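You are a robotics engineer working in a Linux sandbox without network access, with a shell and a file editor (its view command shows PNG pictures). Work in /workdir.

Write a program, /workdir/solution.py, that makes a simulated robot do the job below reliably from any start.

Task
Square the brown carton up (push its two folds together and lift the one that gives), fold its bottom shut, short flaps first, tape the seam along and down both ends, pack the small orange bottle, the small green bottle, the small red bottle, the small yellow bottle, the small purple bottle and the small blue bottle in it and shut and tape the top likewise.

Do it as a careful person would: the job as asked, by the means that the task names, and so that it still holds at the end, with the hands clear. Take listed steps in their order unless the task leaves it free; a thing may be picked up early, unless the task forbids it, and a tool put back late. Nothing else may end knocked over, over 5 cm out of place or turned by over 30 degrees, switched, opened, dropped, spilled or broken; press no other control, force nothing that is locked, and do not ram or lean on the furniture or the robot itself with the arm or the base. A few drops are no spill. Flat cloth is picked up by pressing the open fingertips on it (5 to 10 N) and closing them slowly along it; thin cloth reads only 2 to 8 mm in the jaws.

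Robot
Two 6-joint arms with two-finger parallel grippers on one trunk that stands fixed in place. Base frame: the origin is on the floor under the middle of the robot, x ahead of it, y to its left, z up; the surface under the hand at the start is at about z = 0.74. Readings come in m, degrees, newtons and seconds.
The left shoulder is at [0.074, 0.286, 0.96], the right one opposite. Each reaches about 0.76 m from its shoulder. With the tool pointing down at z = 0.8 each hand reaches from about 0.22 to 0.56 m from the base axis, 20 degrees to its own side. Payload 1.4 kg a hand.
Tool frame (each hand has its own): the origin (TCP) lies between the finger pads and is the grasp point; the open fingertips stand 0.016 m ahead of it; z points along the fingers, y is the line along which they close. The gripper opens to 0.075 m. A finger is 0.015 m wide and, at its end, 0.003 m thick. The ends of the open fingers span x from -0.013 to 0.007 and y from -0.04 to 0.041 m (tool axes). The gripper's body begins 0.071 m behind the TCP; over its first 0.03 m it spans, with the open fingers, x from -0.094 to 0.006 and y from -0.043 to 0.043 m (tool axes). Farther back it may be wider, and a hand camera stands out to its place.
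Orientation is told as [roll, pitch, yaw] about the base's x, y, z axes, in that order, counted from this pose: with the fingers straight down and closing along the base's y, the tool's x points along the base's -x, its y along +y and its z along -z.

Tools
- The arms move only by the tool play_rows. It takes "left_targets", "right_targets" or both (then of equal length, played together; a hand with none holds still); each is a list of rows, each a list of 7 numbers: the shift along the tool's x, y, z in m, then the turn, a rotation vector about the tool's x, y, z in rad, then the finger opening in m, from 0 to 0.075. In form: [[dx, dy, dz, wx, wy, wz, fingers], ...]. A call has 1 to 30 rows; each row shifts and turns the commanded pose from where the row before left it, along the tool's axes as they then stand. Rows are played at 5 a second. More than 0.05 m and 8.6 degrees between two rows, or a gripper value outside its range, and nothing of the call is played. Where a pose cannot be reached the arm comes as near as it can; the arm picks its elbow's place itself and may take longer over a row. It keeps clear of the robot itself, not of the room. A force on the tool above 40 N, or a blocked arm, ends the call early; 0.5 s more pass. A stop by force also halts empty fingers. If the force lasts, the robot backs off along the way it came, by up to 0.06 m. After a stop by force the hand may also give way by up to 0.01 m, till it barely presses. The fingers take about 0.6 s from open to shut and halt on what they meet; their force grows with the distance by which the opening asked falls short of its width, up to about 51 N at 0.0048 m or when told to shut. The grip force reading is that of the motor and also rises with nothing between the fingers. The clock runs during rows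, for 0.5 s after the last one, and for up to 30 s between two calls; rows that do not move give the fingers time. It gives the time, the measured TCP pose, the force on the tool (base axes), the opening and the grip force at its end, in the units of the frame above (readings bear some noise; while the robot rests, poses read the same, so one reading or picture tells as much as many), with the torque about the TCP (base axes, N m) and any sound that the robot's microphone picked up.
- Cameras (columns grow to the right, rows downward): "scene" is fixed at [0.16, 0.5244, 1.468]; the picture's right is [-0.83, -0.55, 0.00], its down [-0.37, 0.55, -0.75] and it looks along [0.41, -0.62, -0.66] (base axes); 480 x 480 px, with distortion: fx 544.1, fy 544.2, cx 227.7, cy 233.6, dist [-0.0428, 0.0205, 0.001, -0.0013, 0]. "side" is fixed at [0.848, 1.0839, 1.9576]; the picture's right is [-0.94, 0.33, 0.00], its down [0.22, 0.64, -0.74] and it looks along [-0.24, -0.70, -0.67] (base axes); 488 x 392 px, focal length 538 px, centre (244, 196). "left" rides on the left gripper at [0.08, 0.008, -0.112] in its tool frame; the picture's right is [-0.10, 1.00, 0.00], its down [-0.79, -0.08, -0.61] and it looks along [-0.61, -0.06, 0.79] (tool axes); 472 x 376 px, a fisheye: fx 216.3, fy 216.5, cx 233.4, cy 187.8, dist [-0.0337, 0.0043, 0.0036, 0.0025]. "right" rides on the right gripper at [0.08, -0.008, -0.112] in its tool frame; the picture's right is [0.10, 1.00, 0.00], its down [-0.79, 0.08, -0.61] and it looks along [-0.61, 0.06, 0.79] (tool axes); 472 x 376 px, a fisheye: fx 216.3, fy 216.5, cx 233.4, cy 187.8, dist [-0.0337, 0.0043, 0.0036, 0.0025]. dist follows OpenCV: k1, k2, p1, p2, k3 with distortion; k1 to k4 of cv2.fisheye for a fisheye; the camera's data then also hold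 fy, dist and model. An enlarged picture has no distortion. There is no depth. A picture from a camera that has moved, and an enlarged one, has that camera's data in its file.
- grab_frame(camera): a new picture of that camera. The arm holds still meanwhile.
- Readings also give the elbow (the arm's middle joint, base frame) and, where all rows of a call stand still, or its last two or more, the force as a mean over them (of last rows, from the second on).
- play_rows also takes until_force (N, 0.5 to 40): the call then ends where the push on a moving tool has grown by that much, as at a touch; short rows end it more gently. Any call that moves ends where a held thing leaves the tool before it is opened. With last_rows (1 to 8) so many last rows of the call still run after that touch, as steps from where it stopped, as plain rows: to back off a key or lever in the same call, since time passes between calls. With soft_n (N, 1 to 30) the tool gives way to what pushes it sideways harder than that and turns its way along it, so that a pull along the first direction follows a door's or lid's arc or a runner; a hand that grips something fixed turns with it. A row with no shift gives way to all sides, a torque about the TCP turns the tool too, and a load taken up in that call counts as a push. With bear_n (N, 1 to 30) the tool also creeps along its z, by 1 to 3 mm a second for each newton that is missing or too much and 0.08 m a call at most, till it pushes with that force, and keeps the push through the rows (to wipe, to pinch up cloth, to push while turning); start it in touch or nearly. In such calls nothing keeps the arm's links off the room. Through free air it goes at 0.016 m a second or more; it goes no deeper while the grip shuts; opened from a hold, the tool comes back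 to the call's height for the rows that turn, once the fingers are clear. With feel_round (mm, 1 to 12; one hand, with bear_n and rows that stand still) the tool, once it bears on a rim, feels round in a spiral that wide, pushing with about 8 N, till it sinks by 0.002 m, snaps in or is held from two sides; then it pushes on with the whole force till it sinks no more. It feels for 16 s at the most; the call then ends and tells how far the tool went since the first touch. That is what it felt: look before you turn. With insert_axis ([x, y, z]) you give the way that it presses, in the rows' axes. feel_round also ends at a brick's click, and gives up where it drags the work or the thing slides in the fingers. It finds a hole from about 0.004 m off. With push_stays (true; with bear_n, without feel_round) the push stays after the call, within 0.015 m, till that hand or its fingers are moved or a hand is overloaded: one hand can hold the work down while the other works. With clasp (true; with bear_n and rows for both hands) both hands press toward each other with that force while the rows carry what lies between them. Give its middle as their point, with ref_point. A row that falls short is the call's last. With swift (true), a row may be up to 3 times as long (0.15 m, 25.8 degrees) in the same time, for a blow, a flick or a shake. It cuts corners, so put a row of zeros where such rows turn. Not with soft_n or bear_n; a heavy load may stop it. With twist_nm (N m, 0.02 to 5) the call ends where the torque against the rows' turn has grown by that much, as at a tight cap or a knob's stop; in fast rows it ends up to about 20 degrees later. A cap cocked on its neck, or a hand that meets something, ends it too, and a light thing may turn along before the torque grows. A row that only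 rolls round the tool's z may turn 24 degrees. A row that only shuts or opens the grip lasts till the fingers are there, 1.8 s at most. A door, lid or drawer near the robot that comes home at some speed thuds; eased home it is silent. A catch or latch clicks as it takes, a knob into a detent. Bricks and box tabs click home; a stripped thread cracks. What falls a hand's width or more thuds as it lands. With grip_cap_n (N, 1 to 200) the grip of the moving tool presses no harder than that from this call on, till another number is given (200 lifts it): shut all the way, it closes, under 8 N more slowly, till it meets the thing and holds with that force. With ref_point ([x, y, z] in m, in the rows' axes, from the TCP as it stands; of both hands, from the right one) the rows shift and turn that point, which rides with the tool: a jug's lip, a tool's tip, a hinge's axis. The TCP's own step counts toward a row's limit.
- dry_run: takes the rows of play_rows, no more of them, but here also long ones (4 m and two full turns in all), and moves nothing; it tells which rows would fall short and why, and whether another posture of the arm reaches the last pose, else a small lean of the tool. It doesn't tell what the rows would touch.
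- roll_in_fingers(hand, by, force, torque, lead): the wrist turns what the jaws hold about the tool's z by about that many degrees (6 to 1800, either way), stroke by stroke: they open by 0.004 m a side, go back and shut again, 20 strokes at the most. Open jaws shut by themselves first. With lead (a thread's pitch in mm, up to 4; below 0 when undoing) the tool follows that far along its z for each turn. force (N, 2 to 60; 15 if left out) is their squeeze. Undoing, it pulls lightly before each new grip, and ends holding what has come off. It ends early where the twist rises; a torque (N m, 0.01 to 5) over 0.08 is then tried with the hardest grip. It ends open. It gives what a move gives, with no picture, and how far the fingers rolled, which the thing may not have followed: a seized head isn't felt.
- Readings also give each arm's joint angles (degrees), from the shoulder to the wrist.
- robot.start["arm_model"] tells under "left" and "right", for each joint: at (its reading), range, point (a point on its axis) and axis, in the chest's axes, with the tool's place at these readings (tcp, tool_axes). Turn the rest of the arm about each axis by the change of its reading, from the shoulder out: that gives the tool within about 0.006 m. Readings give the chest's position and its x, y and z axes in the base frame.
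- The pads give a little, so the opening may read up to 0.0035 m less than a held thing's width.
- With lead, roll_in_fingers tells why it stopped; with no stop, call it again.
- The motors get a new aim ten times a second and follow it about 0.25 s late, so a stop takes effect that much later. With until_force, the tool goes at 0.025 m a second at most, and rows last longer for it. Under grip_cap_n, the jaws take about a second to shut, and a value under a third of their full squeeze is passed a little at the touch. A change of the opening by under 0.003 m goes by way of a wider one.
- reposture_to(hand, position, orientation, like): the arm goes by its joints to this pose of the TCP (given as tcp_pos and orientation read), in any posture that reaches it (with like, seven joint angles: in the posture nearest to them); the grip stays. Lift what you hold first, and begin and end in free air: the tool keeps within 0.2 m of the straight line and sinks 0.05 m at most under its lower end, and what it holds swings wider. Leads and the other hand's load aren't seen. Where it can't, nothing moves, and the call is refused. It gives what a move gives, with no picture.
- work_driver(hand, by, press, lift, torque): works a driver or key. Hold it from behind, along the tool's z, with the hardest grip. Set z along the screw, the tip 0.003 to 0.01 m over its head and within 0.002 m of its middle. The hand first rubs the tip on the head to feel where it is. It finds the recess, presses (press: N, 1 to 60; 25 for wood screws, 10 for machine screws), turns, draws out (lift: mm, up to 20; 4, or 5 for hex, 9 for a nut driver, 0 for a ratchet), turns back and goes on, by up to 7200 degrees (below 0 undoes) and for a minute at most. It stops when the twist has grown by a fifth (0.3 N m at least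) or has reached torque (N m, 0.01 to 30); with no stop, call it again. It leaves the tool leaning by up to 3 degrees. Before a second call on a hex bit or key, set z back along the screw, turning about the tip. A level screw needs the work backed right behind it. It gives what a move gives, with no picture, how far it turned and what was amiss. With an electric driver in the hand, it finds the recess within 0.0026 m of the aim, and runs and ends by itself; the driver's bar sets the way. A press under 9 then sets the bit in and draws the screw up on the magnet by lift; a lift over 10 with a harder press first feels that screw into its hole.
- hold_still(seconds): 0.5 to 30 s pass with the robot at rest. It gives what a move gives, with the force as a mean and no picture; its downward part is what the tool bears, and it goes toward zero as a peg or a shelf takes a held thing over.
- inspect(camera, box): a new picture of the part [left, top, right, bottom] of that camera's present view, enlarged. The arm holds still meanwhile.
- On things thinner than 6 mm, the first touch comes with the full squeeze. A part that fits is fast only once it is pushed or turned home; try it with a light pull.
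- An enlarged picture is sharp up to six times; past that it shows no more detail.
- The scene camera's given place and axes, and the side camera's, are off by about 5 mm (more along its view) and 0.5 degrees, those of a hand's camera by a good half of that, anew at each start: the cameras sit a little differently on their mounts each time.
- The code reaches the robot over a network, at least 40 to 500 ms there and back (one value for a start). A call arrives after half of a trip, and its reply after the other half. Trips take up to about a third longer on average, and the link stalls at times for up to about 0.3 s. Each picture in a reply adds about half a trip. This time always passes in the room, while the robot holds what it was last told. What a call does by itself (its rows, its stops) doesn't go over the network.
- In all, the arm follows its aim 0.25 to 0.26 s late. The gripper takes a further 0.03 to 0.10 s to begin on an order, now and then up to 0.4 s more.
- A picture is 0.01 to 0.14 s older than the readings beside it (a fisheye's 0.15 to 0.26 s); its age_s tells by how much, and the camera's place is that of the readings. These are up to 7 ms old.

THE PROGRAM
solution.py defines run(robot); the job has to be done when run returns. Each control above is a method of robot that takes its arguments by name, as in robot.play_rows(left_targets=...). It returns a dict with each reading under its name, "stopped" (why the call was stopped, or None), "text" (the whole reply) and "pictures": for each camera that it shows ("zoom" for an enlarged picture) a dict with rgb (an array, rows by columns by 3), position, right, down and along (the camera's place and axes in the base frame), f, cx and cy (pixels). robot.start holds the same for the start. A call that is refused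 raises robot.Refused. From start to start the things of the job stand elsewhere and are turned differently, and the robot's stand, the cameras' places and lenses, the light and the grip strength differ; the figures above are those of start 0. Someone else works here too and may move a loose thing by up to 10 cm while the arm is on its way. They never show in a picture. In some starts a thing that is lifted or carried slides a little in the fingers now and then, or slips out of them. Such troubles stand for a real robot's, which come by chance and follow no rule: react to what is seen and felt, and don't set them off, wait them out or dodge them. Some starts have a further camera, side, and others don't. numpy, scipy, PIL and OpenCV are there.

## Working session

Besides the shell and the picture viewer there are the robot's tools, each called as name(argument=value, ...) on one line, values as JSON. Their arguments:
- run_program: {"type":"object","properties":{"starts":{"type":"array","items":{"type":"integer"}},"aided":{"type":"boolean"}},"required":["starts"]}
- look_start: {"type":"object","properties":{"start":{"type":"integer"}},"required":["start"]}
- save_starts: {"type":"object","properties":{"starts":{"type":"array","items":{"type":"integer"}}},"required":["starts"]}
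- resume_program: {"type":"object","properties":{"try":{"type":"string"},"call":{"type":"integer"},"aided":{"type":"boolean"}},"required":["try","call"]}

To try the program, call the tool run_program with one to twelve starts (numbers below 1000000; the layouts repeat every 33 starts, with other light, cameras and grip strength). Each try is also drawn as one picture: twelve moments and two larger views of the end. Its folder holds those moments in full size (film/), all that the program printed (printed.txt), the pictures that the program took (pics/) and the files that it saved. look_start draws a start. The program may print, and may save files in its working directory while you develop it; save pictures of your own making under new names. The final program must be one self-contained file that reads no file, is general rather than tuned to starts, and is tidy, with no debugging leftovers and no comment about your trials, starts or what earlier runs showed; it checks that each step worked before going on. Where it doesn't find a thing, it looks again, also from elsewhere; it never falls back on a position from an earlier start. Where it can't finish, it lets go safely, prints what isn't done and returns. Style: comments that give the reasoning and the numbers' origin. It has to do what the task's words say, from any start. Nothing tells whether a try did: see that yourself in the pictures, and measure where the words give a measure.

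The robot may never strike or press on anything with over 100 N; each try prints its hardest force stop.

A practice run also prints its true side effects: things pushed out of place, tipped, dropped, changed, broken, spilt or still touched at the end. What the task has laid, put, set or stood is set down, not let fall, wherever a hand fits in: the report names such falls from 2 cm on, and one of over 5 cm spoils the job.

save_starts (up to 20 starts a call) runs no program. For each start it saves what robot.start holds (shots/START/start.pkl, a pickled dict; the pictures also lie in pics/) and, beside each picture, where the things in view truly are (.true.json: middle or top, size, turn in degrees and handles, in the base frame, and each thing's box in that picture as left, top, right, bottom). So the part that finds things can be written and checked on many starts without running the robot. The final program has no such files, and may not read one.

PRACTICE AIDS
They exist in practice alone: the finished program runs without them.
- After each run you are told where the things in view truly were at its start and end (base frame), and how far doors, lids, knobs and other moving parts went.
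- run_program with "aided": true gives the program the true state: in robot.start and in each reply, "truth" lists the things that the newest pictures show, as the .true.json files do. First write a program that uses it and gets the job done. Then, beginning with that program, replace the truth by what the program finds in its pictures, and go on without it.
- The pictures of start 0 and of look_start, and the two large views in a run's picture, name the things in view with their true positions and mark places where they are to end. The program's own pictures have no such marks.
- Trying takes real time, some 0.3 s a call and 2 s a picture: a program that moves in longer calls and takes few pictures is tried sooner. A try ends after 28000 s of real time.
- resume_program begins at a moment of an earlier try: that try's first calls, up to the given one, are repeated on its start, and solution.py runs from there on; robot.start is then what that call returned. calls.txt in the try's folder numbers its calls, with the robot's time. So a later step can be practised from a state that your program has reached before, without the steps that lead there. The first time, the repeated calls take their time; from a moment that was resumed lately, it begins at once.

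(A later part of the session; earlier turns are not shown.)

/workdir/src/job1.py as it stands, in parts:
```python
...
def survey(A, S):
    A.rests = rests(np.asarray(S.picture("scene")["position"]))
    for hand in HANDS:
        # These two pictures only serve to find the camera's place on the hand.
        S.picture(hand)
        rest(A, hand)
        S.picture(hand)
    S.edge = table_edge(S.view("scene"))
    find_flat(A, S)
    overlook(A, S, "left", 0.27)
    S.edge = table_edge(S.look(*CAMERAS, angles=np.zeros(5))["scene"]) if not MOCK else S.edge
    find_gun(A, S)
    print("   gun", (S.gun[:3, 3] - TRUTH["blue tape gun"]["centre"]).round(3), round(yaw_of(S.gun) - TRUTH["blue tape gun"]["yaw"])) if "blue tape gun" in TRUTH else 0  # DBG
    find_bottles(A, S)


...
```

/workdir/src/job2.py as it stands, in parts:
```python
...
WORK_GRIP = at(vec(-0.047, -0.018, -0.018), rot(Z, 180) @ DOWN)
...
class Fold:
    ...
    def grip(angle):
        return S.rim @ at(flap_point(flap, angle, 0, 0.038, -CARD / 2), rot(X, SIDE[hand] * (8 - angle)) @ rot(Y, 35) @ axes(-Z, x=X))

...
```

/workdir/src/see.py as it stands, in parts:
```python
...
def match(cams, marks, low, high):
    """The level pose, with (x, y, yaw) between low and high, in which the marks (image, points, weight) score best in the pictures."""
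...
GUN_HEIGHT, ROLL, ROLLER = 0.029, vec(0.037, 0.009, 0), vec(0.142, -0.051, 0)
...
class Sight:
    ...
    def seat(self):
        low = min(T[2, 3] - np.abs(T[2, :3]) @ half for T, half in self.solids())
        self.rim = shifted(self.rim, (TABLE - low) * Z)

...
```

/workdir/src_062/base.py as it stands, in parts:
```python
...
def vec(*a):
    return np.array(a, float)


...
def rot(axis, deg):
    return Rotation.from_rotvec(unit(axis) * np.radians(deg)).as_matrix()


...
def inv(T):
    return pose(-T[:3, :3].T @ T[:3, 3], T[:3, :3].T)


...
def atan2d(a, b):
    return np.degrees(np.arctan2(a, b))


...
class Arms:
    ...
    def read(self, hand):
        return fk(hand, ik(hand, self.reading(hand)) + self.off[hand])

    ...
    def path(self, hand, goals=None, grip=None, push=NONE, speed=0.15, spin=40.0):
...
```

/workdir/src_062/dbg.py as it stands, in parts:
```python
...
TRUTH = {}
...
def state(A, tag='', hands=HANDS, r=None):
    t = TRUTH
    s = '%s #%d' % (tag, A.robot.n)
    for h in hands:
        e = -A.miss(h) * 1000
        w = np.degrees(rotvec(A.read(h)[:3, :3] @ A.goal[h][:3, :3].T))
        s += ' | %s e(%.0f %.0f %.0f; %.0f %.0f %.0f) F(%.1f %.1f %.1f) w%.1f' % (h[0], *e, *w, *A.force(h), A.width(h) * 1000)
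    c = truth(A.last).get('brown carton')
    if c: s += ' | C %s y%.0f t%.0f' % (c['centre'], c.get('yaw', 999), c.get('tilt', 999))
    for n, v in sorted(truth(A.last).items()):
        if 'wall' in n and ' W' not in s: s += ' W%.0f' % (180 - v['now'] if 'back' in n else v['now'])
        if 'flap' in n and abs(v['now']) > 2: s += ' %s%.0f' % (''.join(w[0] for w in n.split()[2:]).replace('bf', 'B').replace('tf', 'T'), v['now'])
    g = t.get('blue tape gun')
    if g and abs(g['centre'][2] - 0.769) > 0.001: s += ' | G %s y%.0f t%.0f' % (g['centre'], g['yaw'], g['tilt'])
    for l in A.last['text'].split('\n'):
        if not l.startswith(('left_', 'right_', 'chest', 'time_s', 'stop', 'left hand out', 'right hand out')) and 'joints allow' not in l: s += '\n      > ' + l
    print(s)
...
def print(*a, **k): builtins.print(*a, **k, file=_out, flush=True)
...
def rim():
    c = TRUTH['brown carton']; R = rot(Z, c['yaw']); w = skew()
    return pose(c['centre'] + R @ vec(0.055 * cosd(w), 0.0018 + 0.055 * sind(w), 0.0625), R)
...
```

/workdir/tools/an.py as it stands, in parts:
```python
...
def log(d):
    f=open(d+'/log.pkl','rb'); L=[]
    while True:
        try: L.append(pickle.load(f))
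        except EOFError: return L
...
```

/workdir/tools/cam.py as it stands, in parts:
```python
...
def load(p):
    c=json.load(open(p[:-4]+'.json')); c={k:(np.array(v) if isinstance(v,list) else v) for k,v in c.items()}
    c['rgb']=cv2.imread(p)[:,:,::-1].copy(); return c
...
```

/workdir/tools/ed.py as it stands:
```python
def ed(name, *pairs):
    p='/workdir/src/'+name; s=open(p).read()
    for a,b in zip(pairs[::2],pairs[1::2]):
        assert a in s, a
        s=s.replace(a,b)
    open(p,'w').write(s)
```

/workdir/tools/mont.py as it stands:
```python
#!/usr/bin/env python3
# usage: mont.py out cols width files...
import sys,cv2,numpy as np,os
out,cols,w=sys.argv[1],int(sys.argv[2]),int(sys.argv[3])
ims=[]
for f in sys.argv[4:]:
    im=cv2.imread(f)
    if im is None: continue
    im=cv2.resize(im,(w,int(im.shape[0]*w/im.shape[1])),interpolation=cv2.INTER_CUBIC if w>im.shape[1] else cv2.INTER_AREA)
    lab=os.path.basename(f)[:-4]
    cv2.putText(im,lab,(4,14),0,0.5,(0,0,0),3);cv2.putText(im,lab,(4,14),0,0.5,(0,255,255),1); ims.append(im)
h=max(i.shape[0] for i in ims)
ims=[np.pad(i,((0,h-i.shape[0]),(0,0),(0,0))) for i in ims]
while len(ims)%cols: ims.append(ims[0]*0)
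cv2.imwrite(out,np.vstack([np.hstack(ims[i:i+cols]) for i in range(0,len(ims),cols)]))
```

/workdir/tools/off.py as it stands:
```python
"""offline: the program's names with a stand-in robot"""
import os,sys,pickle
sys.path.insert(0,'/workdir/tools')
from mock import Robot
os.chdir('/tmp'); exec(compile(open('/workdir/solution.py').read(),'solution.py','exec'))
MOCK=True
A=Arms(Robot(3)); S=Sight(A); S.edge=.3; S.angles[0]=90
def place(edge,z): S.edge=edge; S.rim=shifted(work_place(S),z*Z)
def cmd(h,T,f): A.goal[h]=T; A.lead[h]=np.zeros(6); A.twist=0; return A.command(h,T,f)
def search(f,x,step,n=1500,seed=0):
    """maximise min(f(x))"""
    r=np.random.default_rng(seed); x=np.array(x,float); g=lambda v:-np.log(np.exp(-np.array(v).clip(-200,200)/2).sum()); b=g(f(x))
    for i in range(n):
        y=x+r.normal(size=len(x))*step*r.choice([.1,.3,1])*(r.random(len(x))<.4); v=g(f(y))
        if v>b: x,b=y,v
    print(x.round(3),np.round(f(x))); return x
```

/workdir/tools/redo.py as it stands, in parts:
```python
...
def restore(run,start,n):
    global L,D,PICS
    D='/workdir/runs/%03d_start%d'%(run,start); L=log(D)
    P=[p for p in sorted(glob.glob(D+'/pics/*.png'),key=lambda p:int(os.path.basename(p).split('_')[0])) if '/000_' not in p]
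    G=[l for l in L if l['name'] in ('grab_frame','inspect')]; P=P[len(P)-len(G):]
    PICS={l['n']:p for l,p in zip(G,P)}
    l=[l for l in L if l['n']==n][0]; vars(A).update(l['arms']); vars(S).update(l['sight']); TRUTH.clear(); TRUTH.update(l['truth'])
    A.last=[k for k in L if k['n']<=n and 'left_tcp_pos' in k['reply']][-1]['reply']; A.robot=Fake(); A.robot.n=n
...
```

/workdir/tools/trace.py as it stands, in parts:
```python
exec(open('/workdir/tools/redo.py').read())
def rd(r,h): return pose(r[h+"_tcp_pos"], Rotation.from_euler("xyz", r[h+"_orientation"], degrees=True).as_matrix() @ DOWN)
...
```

```bash
cd /workdir/tools; cat > lat <<'E'
#!/usr/bin/env python3
# true sideways miss of the roller (mm, + = left) at the stations of each stroke
import sys,re
exec(open('/workdir/tools/redo.py').read())
rows=[]
for d in sorted(sum((glob.glob('/workdir/runs/'+g) for g in sys.argv[1:]),[])):
    L={l['n']:l for l in log(d)}
    for part in open(d+'/out.txt').read().split('   tilt ')[1:]:
        slid=re.search(r'slid \[(.*?)\] \[(.*?)\]',part)
        if not slid: continue
        out={}; G0=None
        for v,n in re.findall(r'\nroll \[(.*?)\] #(\d+)',part):
            s,y,z=map(float,v.split()); l=L[int(n)]; T={t['name']:t for t in l['reply'].get('truth',[])}; g,c=T.get('blue tape gun'),l['truth'].get('brown carton')
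            key='wall' if s<-80 and -45<z<-20 else 'top0' if -55<s<-35 else 'mid' if 15<s<40 else 'end' if 55<s<72 else 'far' if 85<s<103 and -55<z<-35 else None
            if not key or not g or key in out: continue
            vars(A).update(l['arms']); vars(S).update(l['sight']); A.last=l['reply']; TRUTH.update(l['truth'])
            G=A.read('left')@inv(WORK_GRIP); h=np.subtract(g['handles'][0],g['centre']); m=G[:3,:3]@vec(-.0925,-.018,0)
            R=Rotation.align_vectors([h],[m])[0].as_matrix()@G[:3,:3]; p=g['centre']+R@ROLLER
            yaw=c['yaw'] if abs(c['yaw'])<90 else c['yaw']+180; left=rot(Z,yaw)@Y; mid=np.array(c['centre'])-.0568*left
            out[key]=((p-mid)@left*1000,y); K=(S.rim[:3,3]-mid)@left*1000
        rows.append([out.get(k,(np.nan,))[0] for k in ('wall','top0','mid','end','far')])
        if out: print(d.split('/')[-1].replace('_start','/'),'T'+part[0],'top' if S.packed else 'bot','seat %4.1f slid %4.1f'%(float(slid[1].split()[2]),float(slid[2].split()[2])),'K%3.0f |'%K,*['%3.0f(%2.0f)'%out[k] if k in out else '   -   ' for k in ('wall','top0','mid','end','far')],A.off['left'].round(1))
print(np.nanmean(rows,0).round(1),np.nanstd(rows,0).round(1))
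E
chmod +x lat; ./lat '060_*' '064_*'
```

```text
060/15 T5 bot seat  0.5 slid -0.5 K -5 |   7(-2)   6( 0)   6(-3)   9(-3)   1(-1) [ 0.2 -0.3 -0.4 -0.  -0.7 -2.6]
060/15 T0 top seat  1.5 slid -1.0 K -4 |   7(-5)   6(-2)   7(-2)  10(-2)  12(-0) [-0.  -0.8 -0.2  0.  -0.6 -2.5]
060/20 T5 bot seat -2.0 slid  1.5 K  1 |   8(-1)   4(-0)   5(-3)   7(-2)  10( 1) [-1.   0.1 -0.8 -0.2  1.8 -1.9]
060/20 T0 top seat  1.5 slid  0.0 K  4 |  10(-1)   2(-6)  10( 2)  13( 2)  12(-0) [-1.2 -0.9 -0.3 -0.4  1.6 -0.8]
060/21 T4 bot seat -0.5 slid -2.5 K -8 |   4(-4)   4( 2)   2(-3)   7(-3)  11(-1) [ 2.3 -0.2 -0.3 -0.4  0.8 -6.3]
060/21 T4 top seat  1.5 slid -0.5 K -6 |   6(-3)  10( 2)   6(-3)  10(-4)   8( 1) [ 2.5 -1.2  0.4 -1.   1.1 -5.4]
060/23 T1 bot seat  2.0 slid -2.5 K -4 |  10( 0)   5(-0)   5(-4)  10(-3)  14(-1) [-0.1  0.2 -1.2  1.8 -0.6 -2. ]
060/23 T0 top seat  3.0 slid -0.5 K -3 |   9(-5)  11( 1)  10( 0)  11(-1)  12( 0) [-0.3 -0.7 -0.6  1.1 -0.8 -1. ]
060/28 T5 bot seat -0.5 slid -2.0 K -7 |  11(-1)  10( 1)   9(-2)  11(-2)   1(-1) [ 0.7 -0.4 -0.3 -1.3 -0.5  2.4]
060/28 T0 top seat  0.5 slid -2.0 K -6 |   5(-9)  14( 5)   6(-1)   8(-3)  10(-0) [ 0.4 -1.6  0.7 -1.7 -0.8  3.2]
060/29 T5 bot seat  0.5 slid -1.5 K -0 |   8(-3)   8(-1)   4(-3)   4(-3)   9( 0) [ 0.3 -0.  -0.4 -0.4  2.  -0.5]
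060/29 T0 top seat  1.5 slid -0.5 K  1 |  10(-5)  12( 3)   6(-2)   6(-1)   6(-1) [ 0.4 -0.6 -0.3 -0.3  2.   0.1]
060/32 T8 bot seat -2.0 slid -1.5 K  0 |   6(-1)   8( 1)   8(-2)   9(-4)   3(-1) [-0.7 -0.3  0.3  0.7 -1.7  1. ]
060/32 T0 top seat  2.0 slid -1.0 K  1 |  10(-4)  15( 2)  12(-1)  12(-3)   6( 0) [-0.9 -1.4  1.   0.4 -1.6  1.4]
060/7 T8 bot seat -2.0 slid -1.0 K -3 |   4( 0)  -9( 1)  -8(-4)  -5(-3)  -1( 5) [ 0.5  0.6 -0.6  1.4  1.1 -3.3]
060/7 T4 top seat  4.5 slid -2.5 K -1 |  11(-2)  11( 0)  11(-2)  13(-2)  11( 1) [ 0.6  0.  -0.5  1.3  1.  -2.9]
060/7 T6 top seat -2.0 slid -9.5 K -1 |  -3(-3)  -2(-2)   1(-3)   1(-5)    -    [ 0.1  0.5 -0.9  2.4  0.4 -2.6]
064/2020 T5 bot seat -1.0 slid -0.5 K -2 |   5( 0)   5(-0)   6(-1)  10(-2)  13( 1) [ 0.6  0.1 -0.2  0.9  1.1 -2.6]
064/2020 T1 top seat -0.5 slid -1.5 K  0 |  10(-3)  11( 2)   8(-2)   9(-2)  11( 1) [ 0.1 -0.2 -0.5  1.   0.7 -2.6]
064/2022 T8 bot seat -1.5 slid -3.0 K -9 |   4(-3)   3(-2)   5(-3)   8(-1)   9( 1) [ 1.7 -0.1 -0.8 -1.3  0.9 -2.7]
064/2022 T0 top seat  2.0 slid -1.5 K -9 |   8(-3)   6( 0)   7(-1)  10(-1)   3( 2) [ 1.6 -1.1 -0.1 -1.9  1.  -1.7]
064/2023 T0 bot seat -1.0 slid -4.0 K  1 |  16(-3)  15( 2)  17(-3)  21(-3)  15( 1) [ 0.2  0.4 -1.5 -1.2 -0.3 -1.6]
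064/2023 T0 bot seat -4.5 slid -3.5 K-10 |   3(-2)   1( 1)  -2(-2)   1(-2)   2( 0) [ 0.2  0.3 -1.5 -0.3 -1.7 -3.7]
064/2024 T7 bot seat  0.0 slid -2.0 K  1 |   8(-2)   6( 0)   4(-2)   5(-2)   9(-0) [-0.1  0.5 -0.7  1.9  2.5 -0.5]
064/2024 T0 top seat  2.0 slid -1.0 K  7 |  15(-4)  16( 2)  10(-0)   8(-3)   9( 1) [-0.5 -0.4 -0.5  1.9  2.4  0.1]
064/2025 T2 bot seat  0.0 slid  0.0 K  1 |   8(-1)   8( 1)   3(-2)   4(-2)   5( 1) [-1.1  0.7 -1.   1.8  1.2 -0.7]
064/2025 T7 bot seat -1.5 slid  1.0 K  2 |   4(-3)   8( 1)   5(-2)   4(-1)   7( 1) [-0.8  0.7 -1.1  1.7  0.5 -0.6]
064/2025 T6 bot seat -1.0 slid  1.0 K  1 |   4(-4)   9( 1)   8(-1)   6(-2)  10( 1) [-0.9  0.7 -1.2  1.7  1.  -0.6]
064/2025 T4 bot seat  0.0 slid -0.5 K  0 |   8(-2)   8( 3)   2(-4)   3(-4)   4(-3) [-0.8  0.6 -1.1  1.7  1.  -0.5]
064/2025 T4 bot seat -0.5 slid  0.5 K -0 |   4(-3)   6( 2)   2(-3)   1(-4)   4(-2) [-0.7  0.5 -1.   1.5  1.2 -0.4]
064/2025 T1 bot seat  0.0 slid -10.0 K  1 |   9(-2)  10( 3)   7(-2)   3(-5)   8(-0) [-0.6  0.6 -1.   1.4  1.  -0.4]
064/2025 T1 bot seat  0.5 slid -1.5 K  1 |   5(-5)  11( 5)   7(-2)   5(-4)   8(-2) [-0.5  0.5 -0.9  1.7  1.1 -0.4]
064/2026 T3 bot seat  1.0 slid -1.0 K  2 |  13( 0)   7( 0)   2(-2)   2(-2)   4( 0) [-1.7  0.6 -1.3  4.9  0.5  0.2]
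064/2026 T0 top seat  3.5 slid  0.0 K  8 |  21( 0)  13( 0)   8(-1)   8(-0)  10( 1) [-1.7  0.1 -1.3  4.6  0.7  0.7]
064/2026 T0 top seat  4.5 slid -1.5 K  8 |  17(-2)  15(-0)  13(-3)  16(-2)   8(-1) [-1.1  0.6 -1.7  5.1  1.5  1.8]
064/2030 T4 bot seat  0.0 slid -1.0 K  1 |   8(-2)   6(-0)   4(-1)   4(-2)   6( 0) [ 0.2  0.5 -1.1  2.6  3.   1.9]
064/2030 T0 top seat  2.0 slid -9.5 K  2 |  11(-4)  14( 3)  13( 1)  12(-2)   2(-1) [ 0.2 -0.4 -0.7  2.5  3.1  2.8]
064/2035 T8 bot seat -2.5 slid -4.0 K  4 |  12( 2)   7(-1)  -3(-10)   0(-11)   7(-4) [-1.2 -0.3  0.3  3.  -2.8 -3.7]
064/2035 T4 bot seat  0.0 slid -3.5 K -0 |   8(-1)   8( 1)   7(-2)   8(-2)  -1(-2) [-1.5 -0.1  0.3  2.9 -2.6 -2.9]
064/2038 T8 bot seat -2.5 slid -0.5 K  3 |   7(-1)   8( 1)   5(-2)   7(-2)  17(-3) [-0.7  0.7 -1.1  1.9  1.3 -3.6]
064/2038 T0 top seat  0.5 slid  0.5 K  6 |  10(-2)   9( 1)   6(-1)   7(-3)  11( 1) [-0.8 -0.2 -0.7  1.7  1.  -2.9]
064/2039 T5 bot seat -2.0 slid -1.5 K  8 |  10(-3)   8( 1)   8(-1)   8(-2)  14( 2) [-0.7  0.4 -0.4  3.7  1.  -2.2]
064/2039 T0 top seat  3.0 slid -6.0 K  8 |  17(-2)    -       -       -       -    [-0.7 -0.1 -0.7  4.   1.2 -1.7]
064/2039 T0 top seat  3.5 slid -1.0 K  9 |  19(-3)    -       -       -       -    [-0.7 -0.1 -0.7  4.   1.2 -1.7]
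064/2039 T0 top seat  4.0 slid -0.5 K  7 |  27(-3)    -       -       -       -    [-0.7 -0.1 -0.7  4.   1.2 -1.7]
064/2039 T0 top seat  3.0 slid -1.0 K  7 |   6(-8)   7( 1)   3( 0)  -1(-2)   5( 2) [-0.7 -0.1 -0.7  4.   1.2 -1.7]
064/2047 T8 bot seat -2.5 slid  8.0 K  3 |  13( 3)   4(-3)   7(-2)  10(-3)   0(-2) [ 0.7 -0.6 -0.1  1.8  2.3  0.5]
064/2047 T0 top seat  2.5 slid  0.0 K  1 |   9(-3)  14( 3)   8(-3)  12(-1)   3(-2) [ 0.7 -1.3  0.4  0.9  2.4  1.8]
[9.2 7.9 6.  7.2 7.5] [5.2 4.7 4.2 4.7 4.4]
```

```bash
cd /workdir/tools; python3 - <<'E'
import json,glob,numpy as np
o=[]
for f in glob.glob('/workdir/shots/*/pics/*.true.json'):
    for t in json.load(open(f))['things']:
        if t['name']=='blue tape gun':
            d=np.subtract(t['handles'][0],t['centre']); a=np.radians(t['yaw']); o.append((d[0]*np.cos(a)+d[1]*np.sin(a),-d[0]*np.sin(a)+d[1]*np.cos(a),d[2]))
print(np.mean(o,0),np.std(o,0))
E
./lat '05[6789]_*' '060_*' '064_*' > /tmp/lat.txt; tail -1 /tmp/lat.txt; python3 - <<'E'
import re,numpy as np
R=[];seen=set()
for l in open('/tmp/lat.txt'):
    m=re.match(r'(\S+) T(\d) (\w+) seat +(\S+) slid +(\S+) K *(\S+) \|(.*)\[(.*)\]',l)
    if not m or (m[1],m[3]) in seen: continue
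    seen.add((m[1],m[3]))
    v=[np.nan if x[0]=='' else float(x[0]) for x in re.findall(r'(-?\d+)\( ?-?\d+\)|(  -  )',m[7])]
    R.append([*v,m[3]=='top',int(m[2]),float(m[4]),float(m[5]),float(m[6]),*map(float,m[8].split())])
R=np.array(R,float); print(len(R))
for t in (0,1): print(t,np.nanmean(R[R[:,5]==t,:5],0).round(1),np.nanstd(R[R[:,5]==t,:5],0).round(1))
for k in (0,2,4):
    ok=~np.isnan(R[:,k]); print(k,dict(zip('top tilt seat slid K j1 j2 j3 j4 j5 j6'.split(),np.corrcoef(R[ok][:,[k]+list(range(5,16))].T)[0,1:].round(2).tolist())))
E
```

```text
[-0.09320216 -0.0171431   0.        ] [0.00040484 0.00071257 0.        ]
[6.2 5.3 3.1 3.6 5.8] [6.5 6.2 6.4 7.6 6.6]
70
0 [4.4 3.5 1.6 2.8 5.3] [5.6 4.8 5.6 6.7 5.9]
1 [6.8 6.7 4.4 4.6 6. ] [6.6 6.3 5.9 7.1 5.7]
0 {'top': 0.2, 'tilt': -0.17, 'seat': 0.71, 'slid': -0.17, 'K': 0.09, 'j1': 0.04, 'j2': -0.3, 'j3': -0.1, 'j4': -0.01, 'j5': 0.16, 'j6': -0.03}
2 {'top': 0.23, 'tilt': -0.23, 'seat': 0.73, 'slid': -0.24, 'K': -0.12, 'j1': 0.18, 'j2': -0.42, 'j3': 0.1, 'j4': -0.26, 'j5': 0.08, 'j6': -0.02}
4 {'top': 0.06, 'tilt': -0.06, 'seat': 0.58, 'slid': -0.19, 'K': -0.23, 'j1': 0.23, 'j2': -0.26, 'j3': 0.04, 'j4': -0.23, 'j5': -0.0, 'j6': -0.41}
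```

```bash
cd /workdir/tools; sed -n '/^def roll_in/,/^def mount_error/p' ../src/see.py; grep -h "offset in\|atan2d(slid\|seam, grip =" ../src_05[689]/job2.py ../src_060/job2.py; python3 - <<'E'
import re,numpy as np
R=[]
for l in open('/tmp/lat.txt'):
    m=re.match(r'(\S+) T(\d) (\w+) seat +(\S+) slid +(\S+) K *(\S+) \|(.*)\[(.*)\]',l)
    if not m: continue
    v=[np.nan if x[0]=='' else float(x[0])-float(x[1]) for x in re.findall(r'(-?\d+)\( ?(-?\d+)\)|(  -  )',m[7])]
    R.append([*v,m[3]=='top',int(m[2]),float(m[4]),float(m[5]),float(m[6]),*map(float,m[8].split()),int(m[1][:3])])
R=np.array(R,float)
for run in (56,57,58,59,60,64):
    Q=R[R[:,-1]==run]
    if len(Q): print(run,len(Q),np.nanmean(Q[:,:5],0).round(1),np.nanstd(Q[:,:5],0).round(1),'seat',Q[:,7].mean().round(1),Q[:,7].std().round(1))
for sel in (R[:,-1]<59,R[:,-1]>=59):
  for k in (0,2,4):
    Q=R[sel&~np.isnan(R[:,k])]
    for cols in ([7,8],[7,8,9,5]):
        Xm=np.c_[np.ones(len(Q)),Q[:,cols]]; b=np.linalg.lstsq(Xm,Q[:,k],rcond=None)[0]; print(k,len(Q),b.round(2),Q[:,k].std().round(1),(Q[:,k]-Xm@b).std().round(1))
E
```

```text
def roll_in(cam, G):
    """How far the tape roll is from where the gun's pose G has it, by the rims of its face (radii 0.038 and 0.055 m)."""
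    best, warm = NONE, cam["colour"] * cosd(cam["hue"] - 45)
    for step in (0.006, 0.002, 0.0005):
        tried = best + step * grid(*np.tile(np.arange(-6, 7), (3, 1)))
        score = sum(side * inside * sample(warm, project(cam, apply(G, tried[:, None] + ROLL + ring(radius + side * step, 0.025, 36)))).mean(1)
                    for radius, inside in ((0.038, 1), (0.055, -1)) for side in (-1, 1))
        best = tried[score.argmax()]
    return best


def first_hit(eye, P, solids):
    """For the rays from eye through P: how far they go, and which solid they meet."""
    rays = (P - eye) / np.linalg.norm(P - eye, axis=1, keepdims=True)
    depth = np.full((len(solids), len(P)), 9.0)
    for d, (T, half) in zip(depth, solids):
        ends = (np.array([-half, half])[:, None] - apply(inv(T), eye)) / (rays @ T[:3, :3] + 1e-12)
        near, far = ends.min(0).max(1), ends.max(0).min(1)
        d[(near < far) & (near > 0)] = near[(near < far) & (near > 0)]
    return depth.min(0), depth.argmin(0)


# Points along the edges of a panel's two faces, in shares of its half sizes, and the edges' directions.
EDGES = np.array([(s, face, end, 1, 0, 0) for s in np.linspace(-0.9, 0.9, 10) for face in (-1, 1) for end in (-1, 1)] +
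                 [(end, face, s, 0, 0, 1) for s in np.linspace(-0.85, 0.85, 7) for face in (-1, 1) for end in (-1, 1)])


def edge_points(solids):
    return np.vstack([apply(T, EDGES[:, :3] * half) for T, half in solids])


def edge_offsets(cam, solids, reach):
    """Looks for the solids' edges in a picture: which points show, their normals, how far off they lie, how surely."""
    P, eye = edge_points(solids), cam["position"]
    far = np.linalg.norm(P - eye, axis=1)
    aside = np.cross(P - eye, np.vstack([EDGES[:, 3:] @ T[:3, :3].T for T, _ in solids]))
    aside *= (1.5 * far / cam["f"] / (np.linalg.norm(aside, axis=1) + 1e-9))[:, None]
    (da, a), (db, b) = first_hit(eye, P - aside, solids), first_hit(eye, P + aside, solids)
    facing = np.array([T[:3, 1] for T, _ in solids])
    outline = (db > 8) * 1.0 - (da > 8)
    inner = (np.maximum(da, db) < 8) & (a != b) & ((np.abs(da - db) > 0.03) | (np.abs((facing[a] * facing[b]).sum(1)) < 0.8))
    shown = np.flatnonzero(((outline != 0) | inner & (reach < 3)) & (first_hit(eye, P, solids)[0] > far - 0.001))
    q, outline = project(cam, P[shown]), outline[shown, None]
    normal = project(cam, (P + aside)[shown]) - q
    normal /= np.linalg.norm(normal, axis=1, keepdims=True) + 1e-9
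    steps = np.arange(-2.5 * reach, 2.5 * reach + 0.1, 0.5)

    def across(image, shift):
        return sample(cam[image], q[:, None] + (steps[:, None] + shift) * normal[:, None])

    edge = np.where(outline, ramp(outline * (across("card", -1.2) - across("card", 1.2)), 0.2, 0.8),
                    0.5 * ramp(np.abs(across("light", -1) - across("light", 1)), 0.08, 0.4))
    edge = edge ** 2 * across("clear", 0) * np.exp(-0.5 * (steps / reach) ** 2)
    total = edge.sum(1)
    seen = (outline[:, 0] != 0) & (across("clear", 0).min(1) > 0.5)
    return shown, normal, edge @ steps / (total + 1e-9), total / (total + 0.7), seen


# The outline of an open finger as its camera sees it, in the tool's axes: up the back edge, round the tip, down the outer side.
FINGER = np.array([(-39.5, 37.5, -34.6), (-23, 37.5, -8.6), (-8, 37.5, 13.1), (5, 37.5, 15.4), (5, 40.2, 16.6), (5, 44, -5.6),
                   (5, 52.2, -27.6), (5, 62.5, -51.6)]) / 1000


def mount_error(cam, T):
    seam, grip = S.rim @ pose(NONE, rot(Z, 180)), WORK_GRIP
    grip = turned(grip, grip[:3, 3], Y, 0.8 * atan2d(slid[2], ROLL[0] - grip[0, 3]))
    seam, grip = S.rim @ pose(-offset * Y, rot(Z, 180)), WORK_GRIP
    grip = turned(grip, grip[:3, 3], Y, 0.8 * atan2d(slid[2], ROLL[0] - grip[0, 3]))
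    for offset in (0.002, 0.002, 0.009, -0.005):
58 25 [ 2.  -1.5 -2.5 -2.9 -2.5] [3.7 3.3 4.  4.5 4.6] seat -4.6 2.2
59 17 [9.4 6.4 6.9 8.9 9.4] [5.1 4.2 4.3 5.6 6.1] seat 0.6 2.5
60 17 [10.1  6.4  8.  10.5  7.7] [3.8 5.1 3.8 4.1 5.1] seat 0.6 1.8
64 31 [12.5  7.7  8.1  9.4  7.5] [5.6 3.2 3.7 4.5 4.2] seat 0.4 2.2
0 21 [6.96 1.15 0.64] 3.7 2.9
0 21 [4.76 0.9  0.52 0.3  0.09] 3.7 2.5
2 25 [-1.71  0.23  0.66] 4.0 3.7
2 25 [ 2.1   0.69  0.55  0.2  -4.11] 4.0 3.3
4 23 [-0.45  0.49  0.72] 4.6 4.3
4 23 [ 5.45  1.14  0.69 -0.14 -4.16] 4.6 4.0
0 65 [10.34  1.72  0.06] 5.2 3.6
0 65 [ 1.018e+01  1.410e+00 -1.000e-02  4.400e-01  4.800e-01] 5.2 3.0
2 62 [7.38 1.06 0.01] 3.9 3.2
2 62 [ 7.82  1.21 -0.03  0.1  -1.1 ] 3.9 3.2
4 61 [ 7.68  0.96 -0.  ] 5.1 4.7
4 61 [ 8.16  1.17  0.   -0.01 -1.26] 5.1 4.7
```

```bash
cd /workdir/tools; sed -i "s|,A.off\['left'\].round(1))|,(re.findall(r'   heard (\\\\w*)',part)+['-'])[0])|" lat; ./lat '05[89]_*' | cut -c1-125 | awk '{print}' | sed 's/seat //; s/slid //' | head -44
```

```text
058/11 T7 bot -7.0  2.0 K  3 |  -3(-1)  -4( 0) -10(-3) -12(-4)  -8( 1) rrrrrrrrrrrrrrrrS
058/11 T0 top -5.5  3.0 K  5 |  -3(-4)   2( 3)  -4(-1)  -5(-2)  -1( 1) rrrrrrrrrrrrrrrSrS
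058/13 T6 bot -5.5  2.5 K  9 |   1(-2)   0( 1)  -4(-3)  -5(-2)  -1( 2) rrrrrrrrrrrrrrrS
058/13 T0 top -1.0  0.5 K 10 |   1(-5)   4( 0)  -1(-0)  -0(-1)   2( 1) SrrrrrrrrrrrrrrrSrS
058/14 T6 bot -9.0  4.5 K  2 |  -3(-1)  -1( 2)  -2(-6)   3(-3)   4(-1) rrrrrrrrrrrrrrS
058/14 T0 top -1.5 -2.5 K  2 |  -6(-6)  -2( 1)  -6(-1)  -8(-2)  -2( 2) rrrrrrrrrrrrrrrSrS
058/18 T7 bot -6.0 -1.5 K  5 |  -0(-1)  -2( 2)  -6(-2)  -7(-3)  -5( 2) rrrrrrrrrrrrrrrS
058/18 T0 top -4.5  0.0 K 10 |   2(-2)  -2(-3)  -0(-0)  -1( 0)   4( 3) SrrrrrrrrrrrrrrrSrS
058/24 T2 bot -7.0  3.5 K  1 |   1(-1)   2( 2)  -2(-4)  -1(-4)   2(-0) rrrrrrrrrrrrrrS
058/24 T0 top -1.0  2.0 K  3 |   6(-3)   2(-0)   1(-1)  -1(-1)   2( 1) SrrrrrrrrrrrrrSrS
058/25 T8 bot -5.0  0.0 K -1 | -10(-5)  -4( 2)  -8(-2)  -7(-3)    -    rrrrrrrrrrrrrS
058/25 T6 top -3.0  2.0 K  2 |    -     -3(-1)  -5(-1)  -6(-4)    -    rSrSrrrrrrrrrrSrS
058/25 T7 top -3.0  0.5 K  1 |    -     -2(-2)  -4(-1)  -9(-4)  -1( 2) rSrSrrrrrrrrrrrSrS
058/25 T8 top -7.0 -3.0 K  1 |    -    -12(-4) -15(-2) -18(-3) -11( 2) rSrrrrSrrSrS
058/25 T8 top -5.0 -1.0 K  1 |    -     -4(-3) -12(-3) -15(-5)  -8( 3) rSrSrrrrrrrSrSrS
058/27 T1 bot -5.5  2.0 K  4 |  -3(-4)  -4( 0)  -6(-2)  -8(-2)  -2( 2) rrrrrrrrrrrrrrS
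058/27 T0 top -5.0  3.5 K  6 |  -4(-8)   3( 5)  -7(-3) -10(-4)  -6( 0) SrrrrrrrrrrrrrrrrSrS
058/30 T7 bot -7.5 -2.0 K  4 |  -4(-6)   5( 2)   4(-0)  -3(-3)  -0( 2) rrrrrrrrrrrrrrrS
058/30 T0 top -2.5 -1.5 K  8 |   5(-5)   5( 1)  -2(-1)  -7(-4)  -1( 2) rrrrrrrrrrrrrrSrS
058/31 T0 bot -5.5 -2.0 K  2 |  -3(-1)  -5(-2)  -2(-2)  -0(-3)   6( 2) rrrrrrrrrrrrrrrS
058/31 T0 top -2.0 -2.5 K  2 |  -3(-4)   1( 1)   1(-0)  -1(-3)   6( 2) rrrrrrrrrrrrrrSrS
058/4 T0 bot -4.5 -0.5 K -8 |  -1(-2)   1( 2)  -4(-2)  -3(-2)   1( 0) rrrrrrrrrrrrrrS
058/4 T0 top -5.0 -0.5 K -7 |  -5(-3) -10(-1)  -6( 1)  -3( 1)  -0( 3) SrrrrrrrrrrrrrrSrS
058/6 T8 bot -5.5  3.5 K  5 |   4(-2)   3( 0)   0(-2)  -2(-3)   2( 2) rrrrrrrrrrrrrS
058/6 T0 top -0.5 -3.5 K 11 |   3(-1)  -1( 1)  -3( 1)  -7(-0)  -6( 0) SrrrrrrrrrrrrrrrrSrS
059/14 T5 bot -0.5  4.5 K  1 |   5(-2)   4(-1)   3(-2)   5(-3)   8( 1) rrrrrrrrrrrrrS
059/14 T0 top  1.0 -1.5 K  2 |   4(-7)  11( 3)   8( 2)   4(-1)  10( 3) SrrrrrrrrrrrrrrrrSrS
059/15 T5 bot  1.0 -1.5 K -4 |   6(-0)   6( 0)   5(-2)   9(-3)  13( 2) rrrrrrrrrrrrrrrS
059/15 T0 top  3.0 -1.5 K -3 |   6(-6)  10( 2)  10(-0)  11(-0)  16( 2) rSrrrrrrrrrrrrrrS
059/15 T0 top  1.5 -1.5 K -3 |   6(-6)  11( 1)  11(-1)  13(-2)  21( 3) rrrrrrrrrrrrS
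059/15 T0 top  4.5 -1.0 K -4 |  10(-6)  12( 1)  12(-1)  13(-2)  22( 3) rrrrrrrrrrS
059/15 T0 top  6.0 -3.5 K -3 |  15(-5)  17( 1)  15(-0)  20(-2)  22( 1) rrrrS
059/16 T4 bot -4.5 -9.5 K  1 |   3(-3)   1( 2)  -3(-1)  -6(-3)  -2( 1) rrrrrrrrrrrrrrrrS
059/16 T0 top  0.0 -0.5 K  2 |  21( 7)   2(-3)   6( 2)   9( 4)   4( 2) rrrrrrrrrrrrrrrSrS
059/19 T2 bot -1.5 -1.5 K -1 |   5(-0)   6( 3)   2(-2)  -2(-4)   5( 2) rrrrrrrrrrrrrrS
059/19 T0 top  1.5 -1.0 K  4 |   7(-5)  11( 3)  10( 2)   8(-0)  11( 3) SrrrrrrrrrrrrrrrrrSrS
059/21 T5 bot -2.0 -2.5 K -6 |  -2(-2)   0( 0)  -0(-3)   4(-3)   6(-1) rrrrrrrrrrrrrrrrS
059/25 T8 bot -0.5 -4.5 K -1 |   2(-4)   7( 2)   8(-1)   7(-3)  10( 1) rrrrrrrrrrrrrrrS
059/25 T2 top  2.0 -4.5 K  2 |  10(-3)  11( 1)   9(-0)  10(-3)  14( 1) SrrrrrrrrrrrrSrSrS
059/25 T4 top  2.5 -1.5 K  1 |  12(-1)  13( 3)   8(-1)   7(-3)  12( 1) rSrrrrrrrrrrrrrrrSrS
059/8 T8 bot -2.0 -7.0 K -9 |   2(-1)   2( 0)  -3(-5)   1(-5)   5(-2) rrrrrrrrrrrrrrS
059/8 T3 top -1.0  0.0 K -7 |   5( 1)   5( 2)   2(-1)   4(-1)   6( 1) SrrrrrrrrrrrrrrrSrS
[ 2.4  2.4 -0.1 -0.4  4. ] [6.  6.2 6.9 8.1 8. ]
```

```bash
cd /workdir/tools; python3 - <<'E'
from ed import ed
ed('job2.py','0.8 * atan2d(slid[2], ROLL[0] - grip[0, 3]))','atan2d(0.8 * slid[2] + 0.55 * np.clip(seat[2], -0.006, 0.006), ROLL[0] - grip[0, 3]))',
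'''    for offset in (0.002, 0.002, 0.009, -0.005):
''','''    # The wrist gives way under the gun, which takes the roller 0.004 m to the left. If the tape does not hold there, it is tried to both sides.
    for offset in (-0.004, -0.004, -0.012, 0.004):
''')
E
./dev; python3 - <<'E'
exec(open('/workdir/tools/redo.py').read())
for d in sorted(glob.glob('/workdir/runs/05[3-9]_*')+glob.glob('/workdir/runs/06[04]_*')):
    if not os.path.exists(d+'/out.txt') or 'left the tool' not in open(d+'/out.txt').read(): continue
    L=log(d)
    for i,l in enumerate(L):
        st=l['reply'].get('stopped') or ''
        if 'left the tool' in st:
            h='left' if 'left hand' in st else 'right'; r=l['reply']
            if h=='right' and l['sight']['packed'] is None: continue
            later=[t for k in L[i+1:i+40] for t in k['reply'].get('truth',[]) if t['name']=='blue tape gun']
            print(d.split('/')[-1],l['n'],h,np.round(r[h+'_tcp_pos'],2),'edge %.2f'%l['sight']['edge'],len(l['arms']['held'][h]),'packed',len(l['sight']['packed']), (later[0]['centre'],later[0]['tilt']) if h=='left' and later else '')
E
```

```text
054_start7 58 right [ 0.53 -0.02  0.9 ] edge 0.40 3 packed 0 
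056_start22 526 right [ 0.46 -0.24  0.89] edge 0.25 3 packed 2 
056_start5 155 left [0.41 0.28 0.84] edge 0.35 13 packed 0 ([0.495, 0.327, 0.769], 0)
056_start5 553 right [ 0.48 -0.32  0.87] edge 0.35 3 packed 3 
056_start7 629 right [ 0.53 -0.27  1.03] edge 0.40 3 packed 5 
057_start1004 60 right [ 0.44 -0.22  0.89] edge 0.25 3 packed 0 
057_start1008 109 right [ 0.53 -0.26  0.84] edge 0.31 3 packed 0 
057_start1014 44 right [ 0.32 -0.14  0.8 ] edge 0.25 3 packed 0 
058_start25 624 right [ 0.56 -0.27  1.08] edge 0.40 3 packed 3 
058_start31 717 right [ 0.43 -0.03  1.07] edge 0.35 3 packed 3 
058_start6 482 right [ 0.31 -0.28  0.87] edge 0.25 3 packed 0 
058_start6 607 right [ 0.47 -0.23  1.01] edge 0.25 3 packed 3 
059_start16 422 right [ 0.55 -0.39  0.87] edge 0.25 3 packed 0 
059_start16 564 right [ 0.35 -0.47  0.87] edge 0.25 3 packed 4 
059_start21 632 right [ 0.44 -0.17  1.  ] edge 0.35 0 packed 4 
059_start25 105 right [ 0.45 -0.28  0.87] edge 0.40 3 packed 0 
059_start25 221 left [0.55 0.34 0.82] edge 0.40 13 packed 0 ([0.585, 0.362, 0.769], 0)
059_start25 616 right [ 0.44 -0.35  0.87] edge 0.40 3 packed 4 
059_start7 60 right [ 0.53 -0.24  1.08] edge 0.40 3 packed 0 
059_start8 515 right [ 0.46 -0.25  0.99] edge 0.25 3 packed 3 
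059_start8 812 left [0.32 0.27 0.8 ] edge 0.25 13 packed 6 ([0.324, 0.301, 0.769], 0)
060_start23 442 right [ 0.38 -0.23  0.88] edge 0.30 3 packed 0 
060_start23 589 right [ 0.36 -0.31  0.88] edge 0.30 3 packed 4 
060_start28 510 right [ 0.5  -0.19  0.96] edge 0.30 3 packed 2 
060_start29 50 right [ 0.59 -0.2   0.87] edge 0.29 3 packed 0 
060_start32 88 right [ 0.61 -0.1   0.97] edge 0.25 3 packed 0 
060_start7 584 right [ 0.56 -0.41  0.88] edge 0.40 3 packed 3 
060_start7 619 right [ 0.56 -0.41  0.89] edge 0.40 3 packed 3 
064_start2020 369 left [0.47 0.28 0.91] edge 0.39 13 packed 0 ([0.474, 0.274, 0.769], 0)
064_start2030 513 right [ 0.41 -0.25  0.95] edge 0.35 3 packed 2 
064_start2046 306 left [0.26 0.04 1.08] edge 0.31 13 packed 0 
064_start2047 57 right [ 0.25 -0.18  0.88] edge 0.23 3 packed 0 
064_start2047 219 left [0.42 0.27 0.81] edge 0.23 13 packed 0 ([0.463, 0.287, 0.769], 0)
```

```bash
cd /workdir; ls; ls tools; wc -l src/*.py
```

```text
__pycache__
final_062.py
pics
runs
shots
solution.py
src
src_053
src_056
src_058
src_059
src_060
src_062
start0
tools
v
a.py
an.py
b.py
bt.py
c.py
cal.py
cam.py
dev
ed.py
ends
far
final
fitc.py
fl.py
folds
gaps.py
h.py
jq.py
last
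lat
lay.py
looks
mk
mm
mo
mock.py
mont.py
nw
o
off.py
opt.py
ov.py
peek.py
pk.py
q.py
redo.py
settles
show
slips
strokes
sum
t.py
t2.py
tp
tr.py
trace.py
vis.py
wt.py
   511 src/base.py
   119 src/dbg.py
    23 src/devrun.py
    37 src/gun.py
     9 src/head.py
   571 src/job1.py
   655 src/job2.py
    14 src/main.py
   378 src/see.py
  2317 total
```

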